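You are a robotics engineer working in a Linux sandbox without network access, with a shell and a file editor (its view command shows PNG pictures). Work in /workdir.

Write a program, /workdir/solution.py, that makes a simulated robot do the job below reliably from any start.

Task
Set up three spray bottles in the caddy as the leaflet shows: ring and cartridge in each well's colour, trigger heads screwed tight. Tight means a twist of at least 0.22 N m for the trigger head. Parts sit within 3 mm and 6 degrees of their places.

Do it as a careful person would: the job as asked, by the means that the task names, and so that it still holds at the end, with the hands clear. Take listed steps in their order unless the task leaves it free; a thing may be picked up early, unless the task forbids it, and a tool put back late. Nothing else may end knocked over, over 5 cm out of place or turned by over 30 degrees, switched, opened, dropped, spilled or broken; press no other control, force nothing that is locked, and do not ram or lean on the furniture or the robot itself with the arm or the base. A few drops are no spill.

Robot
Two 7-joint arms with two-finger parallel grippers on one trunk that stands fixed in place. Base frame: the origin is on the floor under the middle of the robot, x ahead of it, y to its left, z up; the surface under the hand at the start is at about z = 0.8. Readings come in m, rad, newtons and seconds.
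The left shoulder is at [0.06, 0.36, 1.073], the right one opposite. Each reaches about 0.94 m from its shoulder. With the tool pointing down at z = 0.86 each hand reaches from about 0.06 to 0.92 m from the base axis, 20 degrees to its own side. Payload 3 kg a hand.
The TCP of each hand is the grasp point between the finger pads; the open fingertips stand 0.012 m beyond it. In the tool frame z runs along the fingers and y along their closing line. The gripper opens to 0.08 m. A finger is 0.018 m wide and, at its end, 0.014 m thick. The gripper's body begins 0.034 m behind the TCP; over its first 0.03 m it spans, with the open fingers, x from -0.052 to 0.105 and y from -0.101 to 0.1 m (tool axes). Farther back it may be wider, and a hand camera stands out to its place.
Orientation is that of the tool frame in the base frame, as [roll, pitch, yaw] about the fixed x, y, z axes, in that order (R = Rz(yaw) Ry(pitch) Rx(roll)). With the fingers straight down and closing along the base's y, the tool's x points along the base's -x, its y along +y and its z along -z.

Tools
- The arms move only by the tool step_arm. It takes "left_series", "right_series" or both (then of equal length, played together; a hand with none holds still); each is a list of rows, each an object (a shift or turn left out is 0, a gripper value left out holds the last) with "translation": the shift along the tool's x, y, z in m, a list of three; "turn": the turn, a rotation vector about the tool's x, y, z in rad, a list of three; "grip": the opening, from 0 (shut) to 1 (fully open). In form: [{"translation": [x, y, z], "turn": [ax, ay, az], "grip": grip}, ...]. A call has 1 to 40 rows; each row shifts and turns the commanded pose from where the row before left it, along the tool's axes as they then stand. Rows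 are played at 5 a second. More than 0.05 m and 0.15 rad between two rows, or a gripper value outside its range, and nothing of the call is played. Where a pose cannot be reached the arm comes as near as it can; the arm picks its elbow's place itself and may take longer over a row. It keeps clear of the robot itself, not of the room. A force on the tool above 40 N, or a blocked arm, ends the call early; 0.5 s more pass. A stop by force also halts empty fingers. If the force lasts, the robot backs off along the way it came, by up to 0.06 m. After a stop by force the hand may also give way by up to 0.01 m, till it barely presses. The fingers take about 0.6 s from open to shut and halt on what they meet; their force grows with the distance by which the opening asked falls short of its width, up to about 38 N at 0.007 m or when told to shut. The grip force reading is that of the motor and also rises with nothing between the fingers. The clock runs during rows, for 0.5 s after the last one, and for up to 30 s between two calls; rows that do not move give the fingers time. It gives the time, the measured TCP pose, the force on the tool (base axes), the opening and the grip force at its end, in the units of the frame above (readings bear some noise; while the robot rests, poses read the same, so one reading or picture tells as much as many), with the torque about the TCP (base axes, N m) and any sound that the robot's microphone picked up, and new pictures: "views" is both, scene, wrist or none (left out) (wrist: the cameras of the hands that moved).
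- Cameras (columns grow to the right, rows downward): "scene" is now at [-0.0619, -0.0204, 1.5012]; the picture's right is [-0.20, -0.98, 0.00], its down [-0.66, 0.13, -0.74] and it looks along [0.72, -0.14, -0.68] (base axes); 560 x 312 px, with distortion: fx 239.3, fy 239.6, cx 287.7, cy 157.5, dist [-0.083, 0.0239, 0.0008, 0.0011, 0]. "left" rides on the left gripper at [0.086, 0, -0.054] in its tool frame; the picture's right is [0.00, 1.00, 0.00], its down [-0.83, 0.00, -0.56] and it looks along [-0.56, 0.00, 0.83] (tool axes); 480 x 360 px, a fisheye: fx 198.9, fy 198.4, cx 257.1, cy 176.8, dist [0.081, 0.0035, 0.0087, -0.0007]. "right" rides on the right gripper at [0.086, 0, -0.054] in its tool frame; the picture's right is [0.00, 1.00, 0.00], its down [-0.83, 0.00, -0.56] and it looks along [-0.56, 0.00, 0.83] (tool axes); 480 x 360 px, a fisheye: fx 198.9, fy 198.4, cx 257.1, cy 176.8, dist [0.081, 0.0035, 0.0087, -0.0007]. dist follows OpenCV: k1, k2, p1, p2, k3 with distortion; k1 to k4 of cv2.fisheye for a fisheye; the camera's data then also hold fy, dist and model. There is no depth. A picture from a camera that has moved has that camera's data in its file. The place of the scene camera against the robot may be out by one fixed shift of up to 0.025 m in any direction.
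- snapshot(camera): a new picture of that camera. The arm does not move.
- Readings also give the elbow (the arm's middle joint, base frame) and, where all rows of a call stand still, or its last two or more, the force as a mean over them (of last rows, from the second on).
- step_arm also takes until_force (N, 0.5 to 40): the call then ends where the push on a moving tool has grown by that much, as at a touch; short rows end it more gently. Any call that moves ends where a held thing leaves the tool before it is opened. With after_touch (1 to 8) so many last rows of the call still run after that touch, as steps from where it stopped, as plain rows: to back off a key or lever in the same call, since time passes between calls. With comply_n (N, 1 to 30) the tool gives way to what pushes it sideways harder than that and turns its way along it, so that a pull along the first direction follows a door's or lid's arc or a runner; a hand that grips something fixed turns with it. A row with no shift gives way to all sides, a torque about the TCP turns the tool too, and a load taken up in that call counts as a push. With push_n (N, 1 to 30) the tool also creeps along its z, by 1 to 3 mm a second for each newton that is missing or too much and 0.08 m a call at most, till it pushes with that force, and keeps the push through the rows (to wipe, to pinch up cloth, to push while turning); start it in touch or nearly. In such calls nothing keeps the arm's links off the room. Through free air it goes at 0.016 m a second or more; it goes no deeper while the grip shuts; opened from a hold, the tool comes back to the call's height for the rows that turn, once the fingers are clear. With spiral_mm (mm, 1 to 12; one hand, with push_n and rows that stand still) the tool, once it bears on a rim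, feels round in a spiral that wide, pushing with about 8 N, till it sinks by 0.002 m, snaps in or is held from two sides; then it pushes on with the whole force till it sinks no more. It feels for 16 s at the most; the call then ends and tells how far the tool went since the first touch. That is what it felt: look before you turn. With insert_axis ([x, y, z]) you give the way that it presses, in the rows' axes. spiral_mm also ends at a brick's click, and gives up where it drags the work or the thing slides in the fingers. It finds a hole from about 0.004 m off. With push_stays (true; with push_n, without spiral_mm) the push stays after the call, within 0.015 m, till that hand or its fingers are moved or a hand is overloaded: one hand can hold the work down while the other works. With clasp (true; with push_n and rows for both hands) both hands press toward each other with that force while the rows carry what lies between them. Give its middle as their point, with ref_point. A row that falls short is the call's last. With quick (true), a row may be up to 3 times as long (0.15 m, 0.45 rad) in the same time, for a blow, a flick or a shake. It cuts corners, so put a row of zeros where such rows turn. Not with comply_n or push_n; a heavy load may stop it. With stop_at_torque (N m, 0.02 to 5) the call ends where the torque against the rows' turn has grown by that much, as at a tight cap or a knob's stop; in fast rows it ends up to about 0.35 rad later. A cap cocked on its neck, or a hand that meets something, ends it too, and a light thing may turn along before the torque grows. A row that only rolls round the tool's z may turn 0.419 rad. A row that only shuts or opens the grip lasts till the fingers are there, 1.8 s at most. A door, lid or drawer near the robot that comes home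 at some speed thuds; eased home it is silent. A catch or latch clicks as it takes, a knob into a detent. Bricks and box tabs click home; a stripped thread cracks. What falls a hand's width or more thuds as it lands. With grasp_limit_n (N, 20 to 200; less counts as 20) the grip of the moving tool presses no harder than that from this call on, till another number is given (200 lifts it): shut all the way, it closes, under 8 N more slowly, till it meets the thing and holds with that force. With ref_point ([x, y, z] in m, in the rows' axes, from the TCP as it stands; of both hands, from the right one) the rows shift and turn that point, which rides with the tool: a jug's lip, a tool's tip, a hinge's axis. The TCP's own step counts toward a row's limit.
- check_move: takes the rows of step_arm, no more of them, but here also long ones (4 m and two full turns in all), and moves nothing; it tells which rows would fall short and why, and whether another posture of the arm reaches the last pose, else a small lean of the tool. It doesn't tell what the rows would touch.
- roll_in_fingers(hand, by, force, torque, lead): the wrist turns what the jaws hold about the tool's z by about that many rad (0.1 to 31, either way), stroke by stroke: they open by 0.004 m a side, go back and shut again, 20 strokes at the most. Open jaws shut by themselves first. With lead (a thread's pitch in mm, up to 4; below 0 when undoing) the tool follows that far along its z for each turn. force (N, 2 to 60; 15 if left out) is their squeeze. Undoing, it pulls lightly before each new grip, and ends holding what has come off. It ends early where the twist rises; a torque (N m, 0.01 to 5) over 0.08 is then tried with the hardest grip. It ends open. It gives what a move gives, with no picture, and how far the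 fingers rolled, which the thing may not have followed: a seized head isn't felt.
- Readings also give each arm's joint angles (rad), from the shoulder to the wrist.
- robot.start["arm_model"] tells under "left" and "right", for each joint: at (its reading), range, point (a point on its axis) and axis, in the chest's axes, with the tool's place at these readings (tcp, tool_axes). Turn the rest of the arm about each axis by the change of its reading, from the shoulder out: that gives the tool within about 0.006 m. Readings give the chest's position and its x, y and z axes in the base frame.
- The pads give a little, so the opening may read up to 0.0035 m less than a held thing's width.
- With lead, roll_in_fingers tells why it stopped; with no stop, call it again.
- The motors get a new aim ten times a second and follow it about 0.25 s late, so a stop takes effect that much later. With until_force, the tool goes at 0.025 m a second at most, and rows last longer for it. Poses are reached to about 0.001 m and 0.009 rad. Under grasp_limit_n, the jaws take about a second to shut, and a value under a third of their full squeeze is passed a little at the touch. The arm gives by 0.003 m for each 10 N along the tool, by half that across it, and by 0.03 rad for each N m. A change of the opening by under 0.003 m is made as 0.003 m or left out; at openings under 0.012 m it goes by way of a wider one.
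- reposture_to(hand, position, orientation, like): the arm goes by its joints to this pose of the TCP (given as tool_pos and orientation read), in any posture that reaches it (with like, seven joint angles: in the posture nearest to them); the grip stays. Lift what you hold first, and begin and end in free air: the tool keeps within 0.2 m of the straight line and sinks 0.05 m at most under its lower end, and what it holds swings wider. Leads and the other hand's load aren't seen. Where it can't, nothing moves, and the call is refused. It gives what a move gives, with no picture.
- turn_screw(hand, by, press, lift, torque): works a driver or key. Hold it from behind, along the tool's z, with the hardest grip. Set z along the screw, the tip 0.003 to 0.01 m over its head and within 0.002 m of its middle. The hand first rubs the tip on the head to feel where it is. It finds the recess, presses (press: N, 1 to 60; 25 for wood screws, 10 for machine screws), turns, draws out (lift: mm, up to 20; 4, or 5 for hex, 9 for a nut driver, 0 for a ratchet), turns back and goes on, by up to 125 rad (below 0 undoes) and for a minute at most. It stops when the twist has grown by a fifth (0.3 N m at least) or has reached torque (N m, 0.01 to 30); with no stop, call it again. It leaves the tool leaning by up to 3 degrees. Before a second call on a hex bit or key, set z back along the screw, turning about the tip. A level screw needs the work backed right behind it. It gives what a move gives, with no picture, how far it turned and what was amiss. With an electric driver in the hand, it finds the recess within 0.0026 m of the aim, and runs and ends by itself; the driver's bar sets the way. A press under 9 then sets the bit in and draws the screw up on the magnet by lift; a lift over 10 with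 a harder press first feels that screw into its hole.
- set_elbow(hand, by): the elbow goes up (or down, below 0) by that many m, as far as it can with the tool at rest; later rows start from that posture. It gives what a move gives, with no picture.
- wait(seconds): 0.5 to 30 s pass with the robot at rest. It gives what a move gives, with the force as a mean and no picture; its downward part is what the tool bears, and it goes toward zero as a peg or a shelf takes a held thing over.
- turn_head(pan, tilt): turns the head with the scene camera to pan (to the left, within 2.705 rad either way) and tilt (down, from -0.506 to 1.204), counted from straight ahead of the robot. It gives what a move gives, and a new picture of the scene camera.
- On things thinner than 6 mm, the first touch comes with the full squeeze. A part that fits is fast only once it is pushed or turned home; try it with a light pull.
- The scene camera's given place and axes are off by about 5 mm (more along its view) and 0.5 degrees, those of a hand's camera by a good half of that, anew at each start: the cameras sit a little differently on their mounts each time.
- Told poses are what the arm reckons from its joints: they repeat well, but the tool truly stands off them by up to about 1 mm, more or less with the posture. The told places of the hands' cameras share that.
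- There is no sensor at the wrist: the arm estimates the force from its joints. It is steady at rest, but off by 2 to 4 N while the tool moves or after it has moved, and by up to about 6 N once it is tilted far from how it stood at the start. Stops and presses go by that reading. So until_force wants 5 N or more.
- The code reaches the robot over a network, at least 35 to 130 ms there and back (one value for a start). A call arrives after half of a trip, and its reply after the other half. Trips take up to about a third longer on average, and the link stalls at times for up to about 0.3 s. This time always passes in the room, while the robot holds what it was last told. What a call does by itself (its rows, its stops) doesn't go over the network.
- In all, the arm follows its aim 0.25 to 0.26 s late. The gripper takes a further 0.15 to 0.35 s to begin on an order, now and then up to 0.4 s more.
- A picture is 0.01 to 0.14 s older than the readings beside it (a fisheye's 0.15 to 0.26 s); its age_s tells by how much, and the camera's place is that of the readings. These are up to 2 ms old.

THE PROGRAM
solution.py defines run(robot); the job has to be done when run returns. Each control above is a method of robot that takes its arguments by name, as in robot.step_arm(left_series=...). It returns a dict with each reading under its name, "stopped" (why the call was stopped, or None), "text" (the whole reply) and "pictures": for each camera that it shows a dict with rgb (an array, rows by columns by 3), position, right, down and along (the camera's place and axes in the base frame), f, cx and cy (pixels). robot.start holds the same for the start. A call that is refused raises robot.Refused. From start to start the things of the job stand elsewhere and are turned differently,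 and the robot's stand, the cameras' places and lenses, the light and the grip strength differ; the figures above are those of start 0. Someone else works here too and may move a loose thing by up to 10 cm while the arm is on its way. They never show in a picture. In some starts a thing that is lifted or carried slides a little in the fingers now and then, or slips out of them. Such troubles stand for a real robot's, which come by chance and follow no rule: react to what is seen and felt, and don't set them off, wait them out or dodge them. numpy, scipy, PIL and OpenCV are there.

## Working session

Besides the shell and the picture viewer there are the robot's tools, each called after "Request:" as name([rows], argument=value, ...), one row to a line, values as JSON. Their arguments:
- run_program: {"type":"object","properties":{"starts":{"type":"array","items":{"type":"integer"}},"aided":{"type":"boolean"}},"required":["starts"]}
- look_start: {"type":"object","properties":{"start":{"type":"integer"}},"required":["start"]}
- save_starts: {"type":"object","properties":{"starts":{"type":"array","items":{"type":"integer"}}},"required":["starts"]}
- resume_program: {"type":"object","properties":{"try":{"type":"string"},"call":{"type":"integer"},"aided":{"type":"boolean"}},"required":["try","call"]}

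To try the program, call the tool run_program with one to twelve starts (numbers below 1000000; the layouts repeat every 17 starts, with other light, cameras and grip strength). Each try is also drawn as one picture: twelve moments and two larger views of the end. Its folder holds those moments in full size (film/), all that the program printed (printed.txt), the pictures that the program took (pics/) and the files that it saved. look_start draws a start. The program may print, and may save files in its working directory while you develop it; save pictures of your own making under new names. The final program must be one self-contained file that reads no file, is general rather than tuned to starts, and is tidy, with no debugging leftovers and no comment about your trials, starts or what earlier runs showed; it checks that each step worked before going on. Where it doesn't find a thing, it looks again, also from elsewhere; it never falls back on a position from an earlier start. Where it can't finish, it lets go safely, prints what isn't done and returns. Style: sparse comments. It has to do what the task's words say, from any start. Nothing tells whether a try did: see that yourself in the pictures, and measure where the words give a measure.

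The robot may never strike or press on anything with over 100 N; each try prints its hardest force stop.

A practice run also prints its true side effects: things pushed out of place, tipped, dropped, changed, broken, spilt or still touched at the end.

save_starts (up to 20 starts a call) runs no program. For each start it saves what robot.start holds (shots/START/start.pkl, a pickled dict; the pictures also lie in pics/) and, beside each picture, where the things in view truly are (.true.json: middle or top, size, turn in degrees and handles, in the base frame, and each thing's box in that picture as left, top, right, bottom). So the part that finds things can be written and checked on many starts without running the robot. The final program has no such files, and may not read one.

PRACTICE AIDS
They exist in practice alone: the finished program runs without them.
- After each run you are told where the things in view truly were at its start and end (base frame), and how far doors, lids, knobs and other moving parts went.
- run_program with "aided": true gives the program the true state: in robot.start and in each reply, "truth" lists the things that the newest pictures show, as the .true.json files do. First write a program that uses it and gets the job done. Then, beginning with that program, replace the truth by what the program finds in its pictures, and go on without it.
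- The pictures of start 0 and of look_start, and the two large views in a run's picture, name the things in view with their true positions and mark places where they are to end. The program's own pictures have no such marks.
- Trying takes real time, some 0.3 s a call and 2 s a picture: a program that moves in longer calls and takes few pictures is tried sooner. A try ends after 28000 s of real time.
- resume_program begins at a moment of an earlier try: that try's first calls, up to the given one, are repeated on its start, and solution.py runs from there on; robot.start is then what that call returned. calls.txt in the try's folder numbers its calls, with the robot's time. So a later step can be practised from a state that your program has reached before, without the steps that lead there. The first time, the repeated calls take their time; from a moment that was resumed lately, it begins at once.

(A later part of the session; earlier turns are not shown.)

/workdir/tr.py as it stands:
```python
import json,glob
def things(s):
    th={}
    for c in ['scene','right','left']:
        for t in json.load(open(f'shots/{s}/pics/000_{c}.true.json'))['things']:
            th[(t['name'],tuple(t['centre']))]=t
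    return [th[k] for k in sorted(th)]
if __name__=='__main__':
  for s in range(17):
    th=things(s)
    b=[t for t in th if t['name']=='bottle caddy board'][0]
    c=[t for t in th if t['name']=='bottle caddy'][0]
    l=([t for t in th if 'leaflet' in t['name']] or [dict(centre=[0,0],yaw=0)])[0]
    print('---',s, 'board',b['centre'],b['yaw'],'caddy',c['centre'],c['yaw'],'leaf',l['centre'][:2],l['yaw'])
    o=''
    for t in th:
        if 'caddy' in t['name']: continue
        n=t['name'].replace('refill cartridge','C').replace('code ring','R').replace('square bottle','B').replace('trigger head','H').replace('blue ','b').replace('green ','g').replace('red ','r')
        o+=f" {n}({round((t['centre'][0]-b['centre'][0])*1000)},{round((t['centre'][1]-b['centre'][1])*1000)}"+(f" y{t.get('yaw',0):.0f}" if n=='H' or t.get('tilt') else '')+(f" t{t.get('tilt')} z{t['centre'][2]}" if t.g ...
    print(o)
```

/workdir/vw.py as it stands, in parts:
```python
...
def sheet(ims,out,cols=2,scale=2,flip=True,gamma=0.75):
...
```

View /workdir/v/a.png

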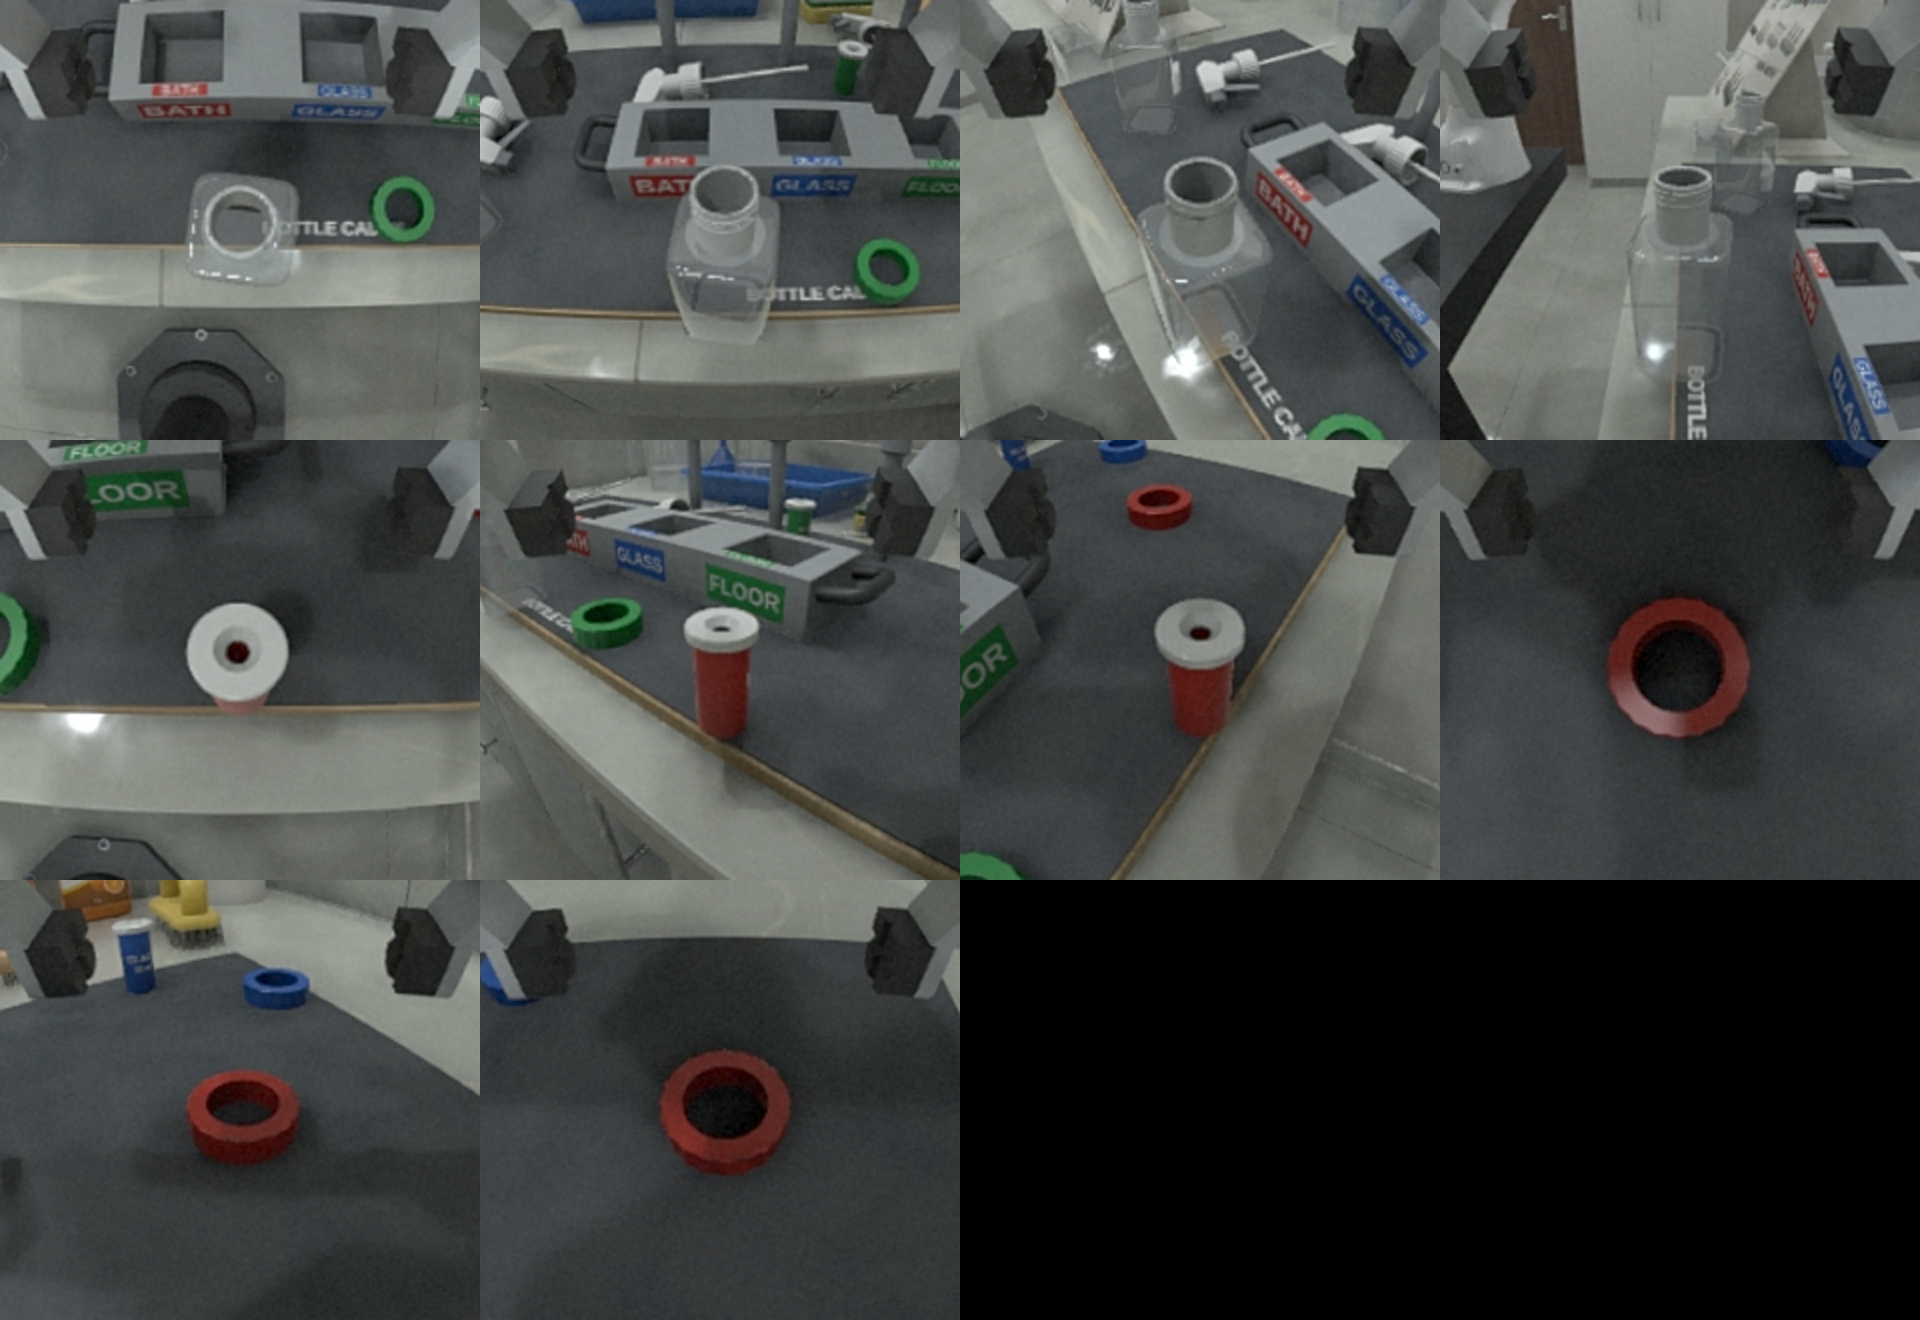

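View /workdir/v/b.png

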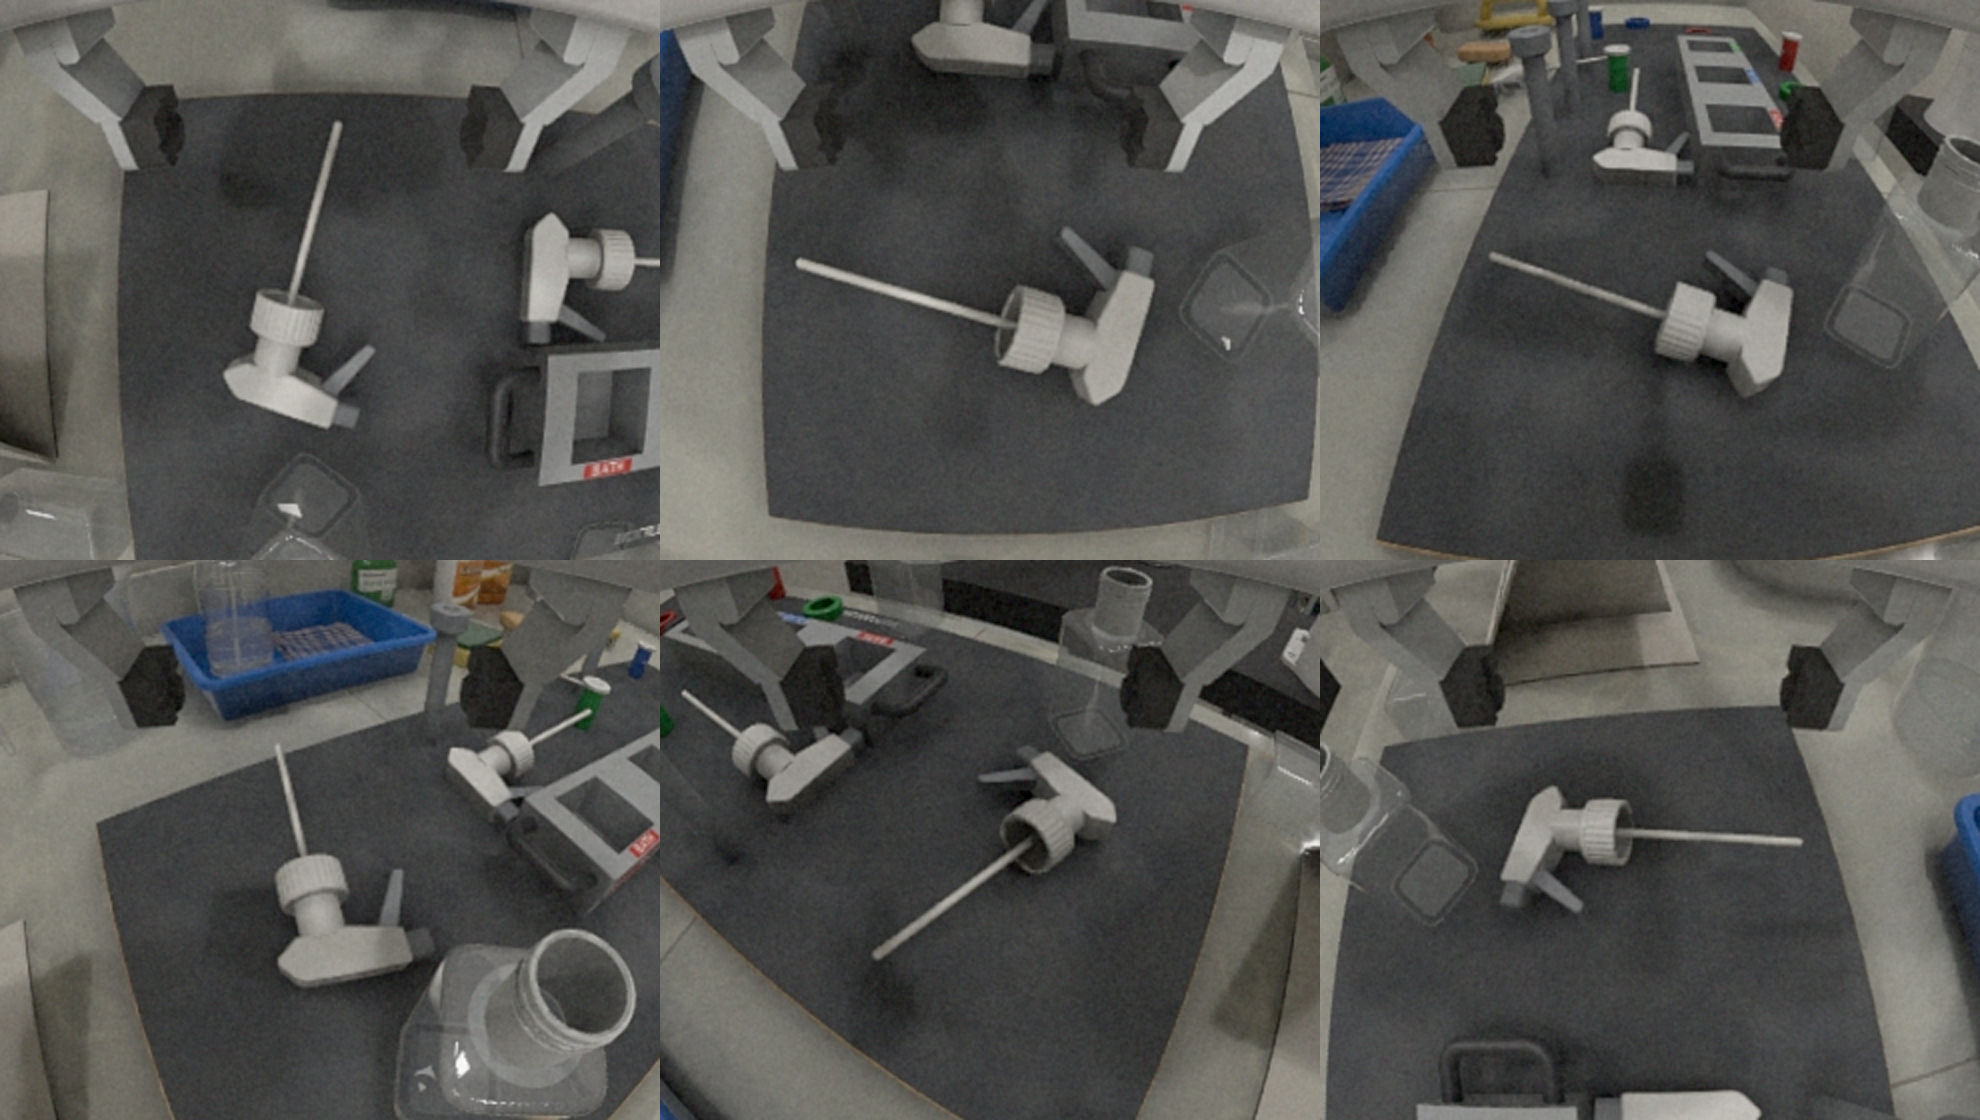

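View /workdir/v/c.png

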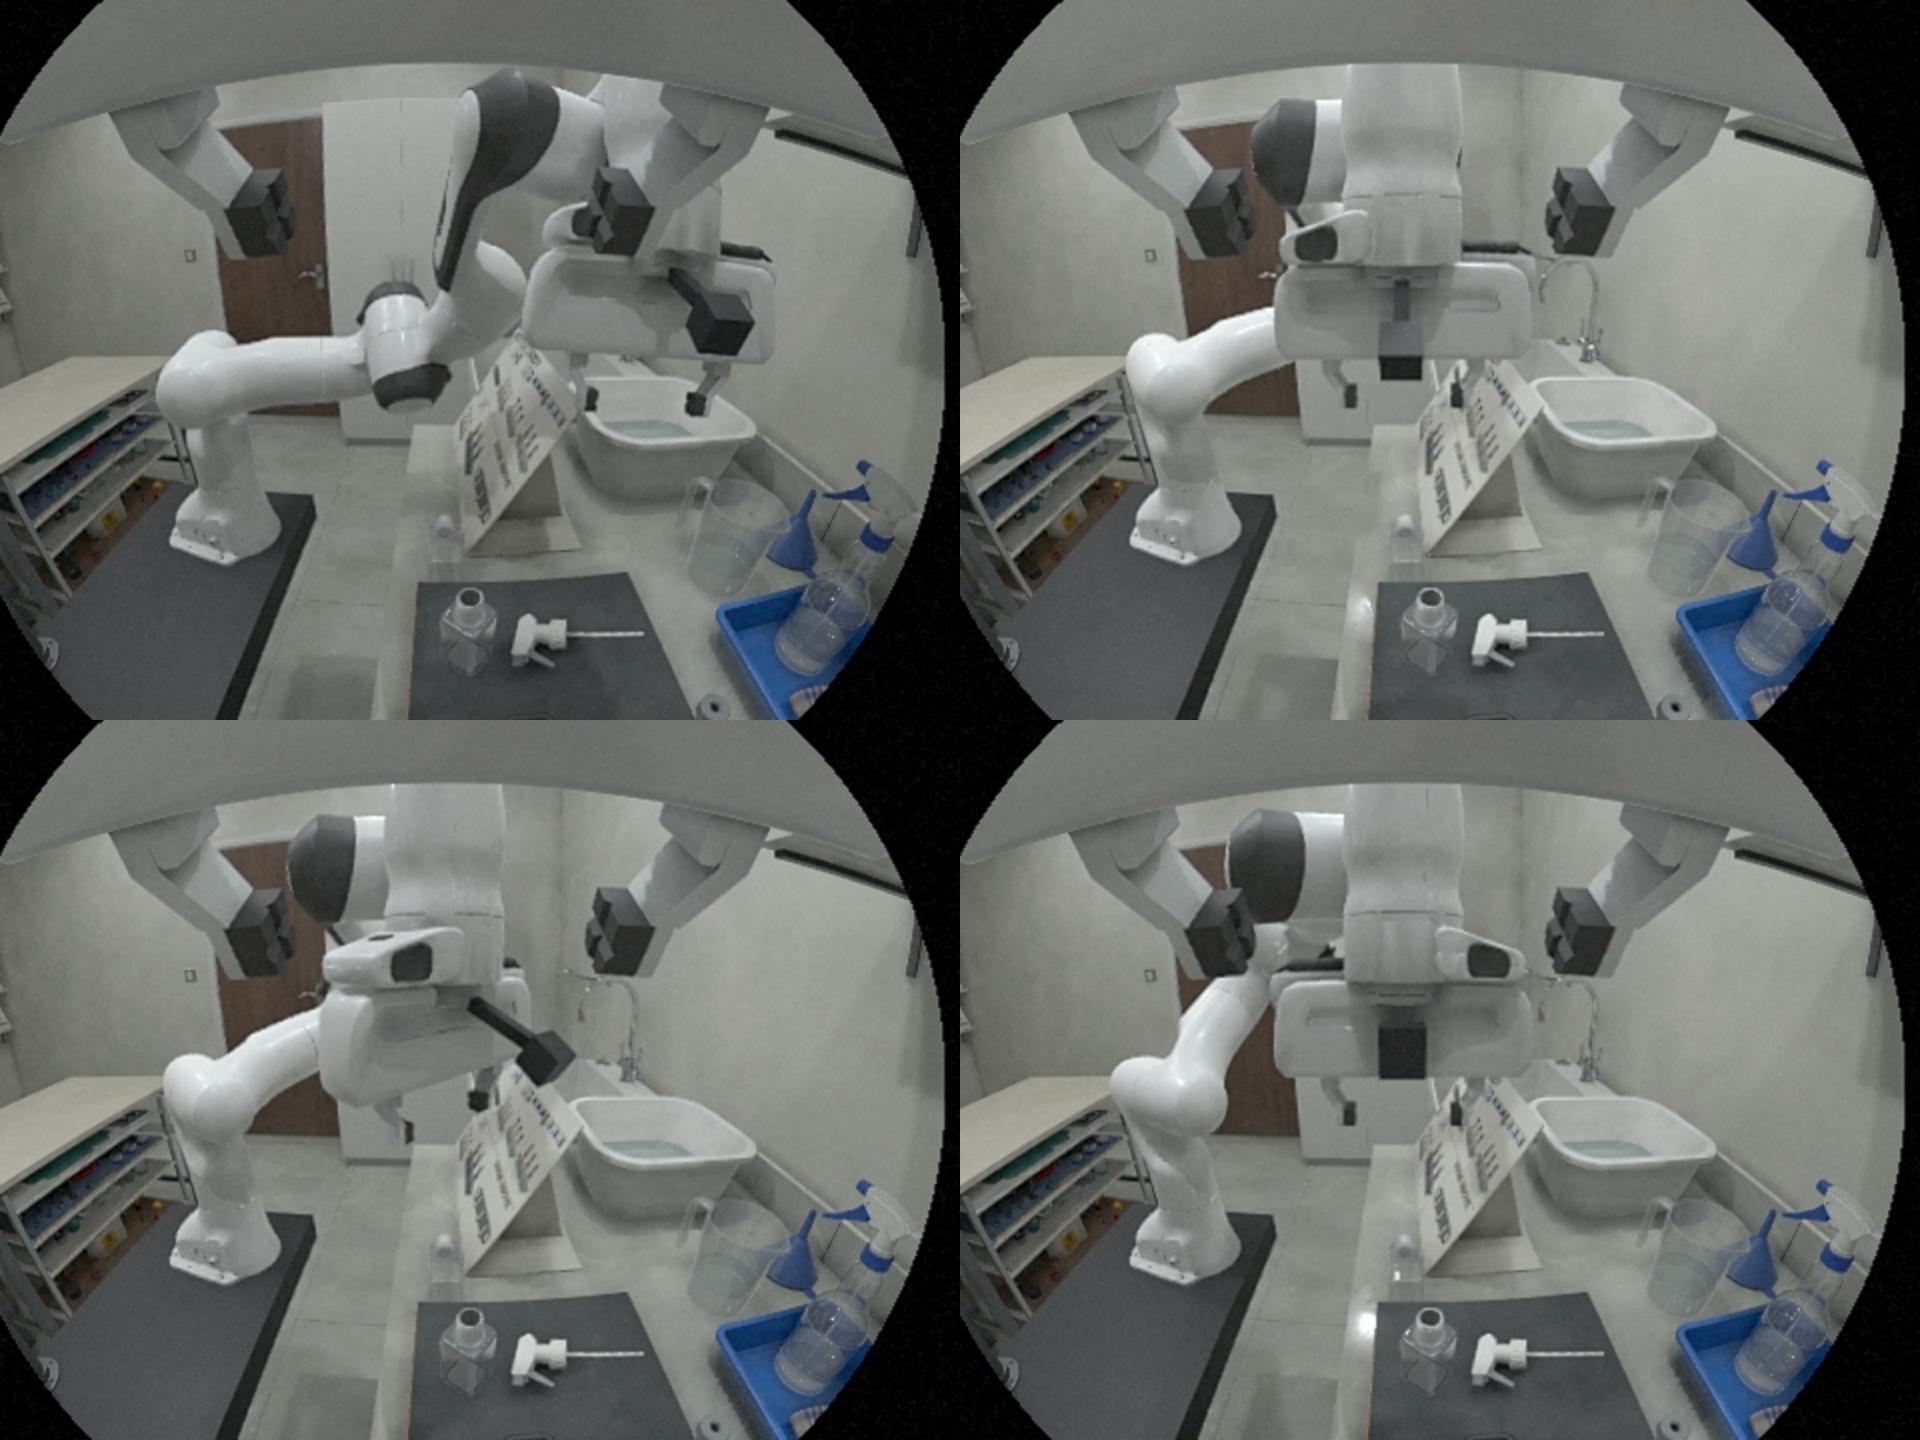

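```bash
cd /workdir; mkdir -p src
cat > ex/cam.py <<'E'
import numpy as np, cv2, pickle
from scipy.spatial.transform import Rotation as Rot
def rv(v): return Rot.from_rotvec(v).as_matrix()
class V:
    def __init__(s,p,d=np.zeros(7)):
        s.p=p; s.rgb=p['rgb']; s.set(d)
        s.g=cv2.GaussianBlur(s.rgb.astype(np.float32).mean(2),(0,0),0.6)
    def set(s,d):
        p=s.p; R=np.stack([p['right'],p['down'],p['along']],1); U,_,W=np.linalg.svd(R); R=U@W
        s.c=p['position']+R@d[:3]; s.R=R@rv(d[3:6]); s.fs=1+d[6]
    def proj(s,P):
        q=(P-s.c)@s.R; r=np.hypot(q[...,0],q[...,1])+1e-12; t=np.arctan2(r,q[...,2]); k=s.p['dist']; t2=t*t
        td=t*(1+t2*(k[0]+t2*(k[1]+t2*(k[2]+t2*k[3]))))*s.fs
        return np.stack([s.p['f']*td*q[...,0]/r+s.p['cx'],s.p['fy']*td*q[...,1]/r+s.p['cy']],-1)
    def rect(s,o,u,v,ur,vr,res):
        a=np.arange(ur[0],ur[1],res); b=np.arange(vr[0],vr[1],res)
        P=np.array(o)+a[None,:,None]*np.array(u)+b[:,None,None]*np.array(v)
        uv=s.proj(P).astype(np.float32)
        return cv2.remap(s.rgb,uv[...,0],uv[...,1],cv2.INTER_CUBIC)
def grid(im,ur,vr,res,step=0.01):
    im=(255*(im/255.)**0.75).astype(np.uint8).copy(); o=im.copy()
    for x in np.arange(np.ceil(ur[0]/step),ur[1]/step):
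        i=int(round((x*step-ur[0])/res)); cv2.line(o,(i,0),(i,im.shape[0]),(255,255,0) if x else (255,0,0),1); cv2.putText(im,str(int(round(x*step*1000))),(i+1,12),0,0.4,(255,255,0)); cv2.putText(o,str(int(round(x*step*1000))),(i+1,12),0,0.4,(255,255,0))
    for x in np.arange(np.ceil(vr[0]/step),vr[1]/step):
        i=int(round((x*step-vr[0])/res)); cv2.line(o,(0,i),(im.shape[1],i),(255,255,0) if x else (255,0,0),1); cv2.putText(im,str(int(round(x*step*1000))),(1,i-1),0,0.4,(255,255,0)); cv2.putText(o,str(int(round(x*step*1000))),(1,i-1),0,0.4,(255,255,0))
    return cv2.addWeighted(im,0.7,o,0.3,0)
E
cat > ex/m1.py <<'E'
import sys; sys.path[:0]=['ex','.']
from cam import *; from vw import sheet
from scipy.optimize import least_squares
from scipy.ndimage import map_coordinates
def model(g):
    L,W,sp,w,wx=g
    P=[];N=[]
    def rect(cx,cy,hx,hy,sgn,skipfront=False):
        for t in np.linspace(-0.9,0.9,int(15 if hy<0.05 else 50)):
            P.append([cx+hx,cy+t*hy,0]);N.append([sgn,0,0])
            if not skipfront: P.append([cx-hx,cy+t*hy,0]);N.append([-sgn,0,0])
        for t in np.linspace(-0.9,0.9,15):
            for s in (1,-1): P.append([cx+t*hx,cy+s*hy,0]);N.append([0,s*sgn,0])
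    rect(0,0,W/2,L/2,1)
    for k in (-1,0,1): rect(wx,k*sp,w/2,w/2,-1,True)
    return np.array(P),np.array(N,float)
def calib(shots,c0,free_f=False):
    Vs=[V(p) for p in shots]
    x=np.r_[np.zeros(7),c0,0,0.29,0.072,0.108,0.052,0.0]
    def pts(x):
        P,N=model(x[11:]); R=rv([0,0,x[10]]); return P@R.T+x[7:10],N@R.T
    for it,rad in enumerate((8,6,4,3,2,2,2)):
        P,N=pts(x); obs=[]
        for v in Vs:
            v.set(x[:7]); uv=v.proj(P); t=v.proj(P+1e-4*np.cross(N,[0,0,1]))-uv; t/=np.linalg.norm(t,axis=1)[:,None]
            n=np.stack([t[:,1],-t[:,0]],1); n*=np.sign(((v.proj(P+1e-4*N)-uv)*n).sum(1))[:,None]
            s=np.arange(-rad,rad+.01,0.25); Q=uv[:,None]+s[None,:,None]*n[:,None]
            f=lambda Q: map_coordinates(v.g,[Q[...,1],Q[...,0]],order=3)
            d=f(Q-0.5*n[:,None])-f(Q+0.5*n[:,None]); k=d.argmax(1)
            ok=(d.max(1)>4)&(k>0)&(k<len(s)-1)&(uv[:,1]<228)&(uv[:,1]>5)&(uv[:,0]>40)&(uv[:,0]<470)
            obs.append((ok,uv+s[k][:,None]*n,n))
        def res(x):
            P,N=pts(x); r=[]
            for v,(ok,q,n) in zip(Vs,obs):
                v.set(x[:7]); r.append(((v.proj(P)-q)*n).sum(1)[ok])
            return np.r_[np.concatenate(r),x[:3]/0.003,x[3:6]/0.005,x[6]/(0.01 if free_f else 1e-6)]
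        o=least_squares(res,x,loss='cauchy',f_scale=0.5,x_scale=0.001); x=o.x
    print('cal',np.round(x[:7]*1000,2),'pos',np.round(x[7:11]*1000,2),'dims',np.round(x[11:]*1000,2),'mad',np.median(abs(o.fun)),len(o.fun))
    return x
if __name__=='__main__':
    S=pickle.load(open('runs/004_start14/shots.pkl','rb'))
    v=V(S[1]); im=v.rect([0.535,-0.18,0.853],[0,-1,0],[-1,0,0],(-.2,.2),(-.06,.06),0.00025)
    sheet([grid(im,(-.2,.2),(-.06,.06),0.00025)],'v/a.png',1,1,False,1)
    for ff in (False,True):
        x=calib(S[:7]+S[7:10],[0.535,-0.18,0.853],ff)
        calib(S[17:20]+S[21:23],[0.535,-0.18,0.853],ff)
    S=pickle.load(open('runs/003_start0/shots.pkl','rb'))
    calib(S[6:10],[0.685,-0.13,0.853])
E
python3 ex/m1.py
```

```text
Traceback (most recent call last):
  File "/workdir/ex/m1.py", line 45, in <module>
    x=calib(S[:7]+S[7:10],[0.535,-0.18,0.853],ff)
  File "/workdir/ex/m1.py", line 37, in calib
    o=least_squares(res,x,loss='cauchy',f_scale=0.5,x_scale=0.001); x=o.x
  File "/workdir/ex/m1.py", line 35, in res
    v.set(x[:7]); r.append(((v.proj(P)-q)*n).sum(1)[ok])
                             ~~~~~~~~~^~
ValueError: operands could not be broadcast together with shapes (370,2) (265,2) 
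```

View /workdir/v/a.png

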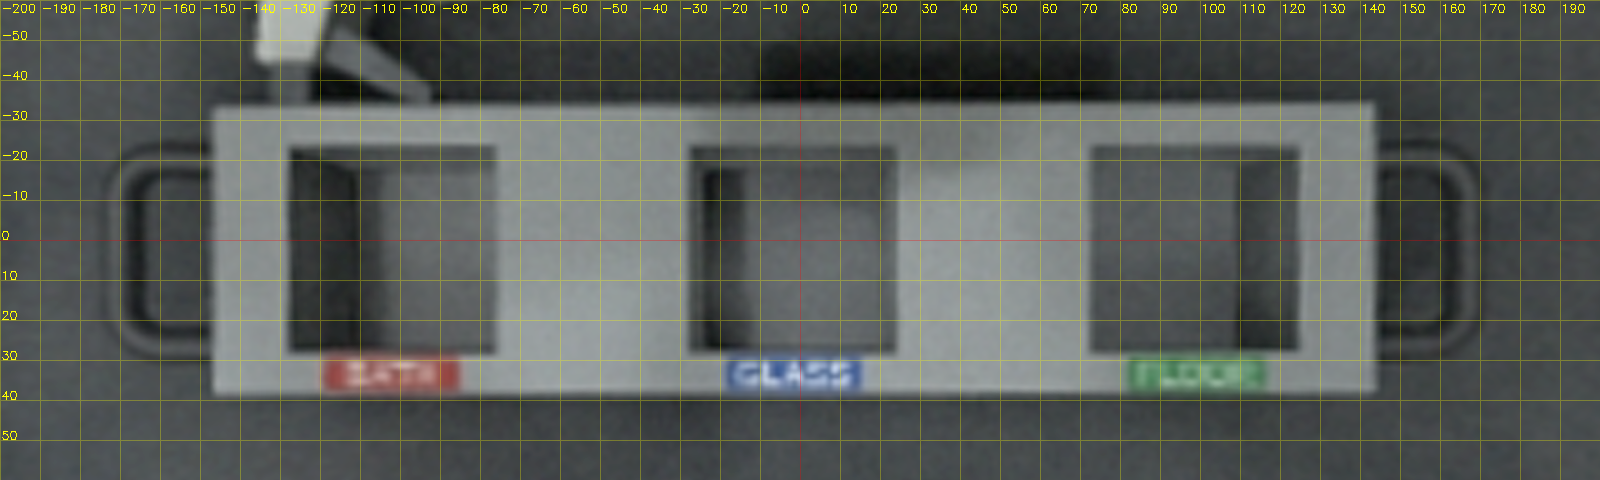

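```bash
cd /workdir; sed -i 's/int(15 if hy<0.05 else 50)/int(15 if hy<0.1 else 50)/; s/0.29,0.072,0.108,0.052,0.0/0.29,0.072,0.1,0.052,0.0/; s/o=least_squares(res,x,loss=.cauchy.,f_scale=0.5,x_scale=0.001); x=o.x/o=least_squares(lambda x:np.r_[res(x),(x[11:]-[0.29,0.072,0.1,0.052,0])\/(1e-5 if it<4 else 1e-2)],x,loss="soft_l1",f_scale=0.3,x_scale=0.001); x=o.x/; s/int(15 if hy<0.1 else 50)/(50 if sgn>0 else 15)/' ex/m1.py; time python3 ex/m1.py
```

```text
cal [-1.62  2.12  2.63  0.87  4.34  1.08  0.  ] pos [ 5.3493e+02 -1.7914e+02  8.5199e+02 -1.1000e-01] dims [ 2.8898e+02  7.1740e+01  9.9690e+01  5.1890e+01 -2.0000e-02] mad 0.24356659541576814 1829
cal [-1.43 -2.97 -0.04 -0.04  0.79  0.18  0.  ] pos [ 533.23 -180.18  850.77   -7.58] dims [2.8951e+02 7.1440e+01 1.0021e+02 5.1740e+01 3.0000e-02] mad 0.026815960751161615 223
cal [-1.57  2.1   2.25  0.77  4.11  1.    1.61] pos [ 5.3493e+02 -1.7914e+02  8.5198e+02 -5.0000e-02] dims [ 2.8897e+02  7.1750e+01  9.9700e+01  5.1880e+01 -2.0000e-02] mad 0.2451790004297749 1830
cal [-1.33 -3.04 -0.04 -0.04  0.72  0.16  0.95] pos [ 533.15 -180.21  850.39   -7.24] dims [2.8949e+02 7.1500e+01 1.0020e+02 5.1770e+01 3.0000e-02] mad 0.032565610228301727 223
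cal [ 5.38  7.33 -1.45 13.78 -9.75 -4.8   0.  ] pos [ 691.13 -126.31  853.07    2.85] dims [ 2.8923e+02  7.1710e+01  9.9610e+01  5.2010e+01 -2.3000e-01] mad 0.26193869755642585 970
real	0m17.491s
user	0m25.439s
sys	0m0.293s
```

```bash
cd /workdir; cat > ex/m2.py <<'E'
import sys; sys.path[:0]=['ex','.']
from m1 import *
np.set_printoptions(suppress=True,linewidth=200)
def perview(shots,x):
  ims=[]
  for p in shots:
    v=V(p); d=x[:7].copy()
    P,N=model(x[11:]); R=rv([0,0,x[10]]); P=P@R.T+x[7:10];N=N@R.T
    for rad in (4,3,2,2):
        v.set(d); uv=v.proj(P); t=v.proj(P+1e-4*np.cross(N,[0,0,1]))-uv; t/=np.linalg.norm(t,axis=1)[:,None]
        n=np.stack([t[:,1],-t[:,0]],1); n*=np.sign(((v.proj(P+1e-4*N)-uv)*n).sum(1))[:,None]
        s=np.arange(-rad,rad+.01,0.125); Q=uv[:,None]+s[None,:,None]*n[:,None]
        f=lambda Q: map_coordinates(v.g,[Q[...,1],Q[...,0]],order=3)
        dd=f(Q-0.5*n[:,None])-f(Q+0.5*n[:,None]); k=dd.argmax(1)
        ok=(dd.max(1)>4)&(k>0)&(k<len(s)-1)&(uv[:,1]<228)&(uv[:,1]>5)&(uv[:,0]>40)&(uv[:,0]<470)
        q=uv+s[k][:,None]*n
        def res(y):
            v.set(np.r_[y,0]); return np.r_[((v.proj(P)-q)*n).sum(1)[ok],(y-x[:6])/np.r_[[.002]*3,[.003]*3]]
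        o=least_squares(res,d[:6],loss='soft_l1',f_scale=0.3,x_scale=0.001); d[:6]=o.x
    v.set(np.r_[o.x,0]); v0=V(p,x[:7]); C=x[7:10]
    shift=(v0.c+v0.R@(v.R.T@(C-v.c)))-C
    print(np.round((d-x[:7])*1000,2),'shift',np.round(shift*1000,2),'mad',round(np.median(abs(o.fun)),3),ok.sum(),p['age_s'])
S=pickle.load(open('runs/004_start14/shots.pkl','rb'))
x=calib(S[:10],[0.535,-0.18,0.853]); perview(S[:10],x)
E
python3 ex/m2.py
```

```text
cal [-1.62  2.12  2.63  0.87  4.34  1.08  0.  ] pos [ 534.93 -179.14  851.99   -0.11] dims [288.98  71.74  99.69  51.89  -0.02] mad 0.24356659541576814 1829
[ 0.15  0.09  0.2  -0.04 -0.48  1.24  0.  ] shift [-0.19 -0.05  0.12] mad 0.124 258 0.208
[-0.31  0.02 -0.2  -0.05 -0.68  0.76  0.  ] shift [-0.01  0.48 -0.2 ] mad 0.125 264 0.216
[ 0.32  0.24  0.24  0.    0.59 -1.62  0.  ] shift [ 0.36 -0.51  0.1 ] mad 0.12 141 0.189
[ 0.21  0.14  0.25 -0.19  0.73 -4.02  0.  ] shift [-0.45  0.07  0.12] mad 0.119 203 0.202
[ 0.04  0.17 -0.3  -0.29  0.22 -1.26  0.  ] shift [ 0.02 -0.11 -0.35] mad 0.125 213 0.192
[-0.15 -0.45 -0.17 -1.02  0.05 -0.12  0.  ] shift [ 0.14 -0.27 -0.03] mad 0.126 213 0.202
[ 0.01 -0.32 -0.16  0.22  0.17 -0.15  0.  ] shift [-0.14  0.37  0.04] mad 0.124 129 0.204
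[0. 0. 0. 0. 0. 0. 0.] shift [-0.  0.  0.] mad 0.0 0 0.217
[ 0.32 -0.05 -0.01  0.01 -0.17  0.96  0.  ] shift [ 0.1  -0.21  0.05] mad 0.123 133 0.209
[-0.16 -0.05 -0.26 -0.26  0.89  0.53  0.  ] shift [ 0.11  0.1  -0.06] mad 0.123 261 0.202
```

```bash
cd /workdir; cat > ex/m3.py <<'E'
import sys; sys.path[:0]=['ex','.']
from m1 import *
S=pickle.load(open('runs/004_start14/shots.pkl','rb'))
d=np.r_[-1.62,2.12,2.63,0.87,4.34,1.08,0]/1000
ims=[]
def side(i,c,ur,vr,res,step):
    v=V(S[i],d); c=np.array(c); w=c-v.c; w[2]=0; w/=np.linalg.norm(w); u=np.cross(w,[0,0,1])
    return grid(v.rect(c,u,[0,0,-1],ur,vr,res),ur,vr,res,step)
ims=[side(10,[0.416,-0.1172,0.811],(-.04,.04),(-.135,.015),0.0002,0.01),side(9,[0.416,-0.1172,0.811],(-.04,.04),(-.135,.015),0.0002,0.01),
 side(12,[0.419,-0.3312,0.811],(-.02,.02),(-.065,.01),0.0001,0.005),side(15,[0.526,-0.4572,0.811],(-.03,.03),(-.05,.025),0.0001,0.005)]
cv2.imwrite('v/a.png',np.hstack([i[:750] for i in ims])[:,:,::-1])
def top(i,c,r,res,step):
    v=V(S[i],d); return grid(v.rect(c,[0,-1,0],[-1,0,0],(-r,r),(-r,r),res),(-r,r),(-r,r),res,step)
ims=[top(7,[0.416,-0.1172,0.927],0.025,0.0001,0.005),top(11,[0.419,-0.3312,0.860],0.025,0.0001,0.005),top(14,[0.526,-0.4572,0.824],0.025,0.0001,0.005)]
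cv2.imwrite('v/b.png',np.hstack([i[:500,:500] for i in ims])[:,:,::-1])
dl=np.r_[-1.43,-2.97,-0.04,-0.04,0.79,0.18,0]/1000
v=V(S[18],dl); c=np.array([0.611,0.08,0.836])+[-.0015,0,-0.001]
a=np.radians(161); ax=np.array([np.cos(a)*np.sin(np.radians(101)),np.sin(a)*np.sin(np.radians(101)),np.cos(np.radians(101))]); w=np.cross(ax,[0,0,1]); w/=np.linalg.norm(w)
cv2.imwrite('v/c.png',grid(v.rect(c,ax,w,(-.09,.09),(-.05,.05),0.000125),(-.09,.09),(-.05,.05),0.000125,0.005)[:,:,::-1])
E
python3 ex/m3.py
```

```text
(no output)
```

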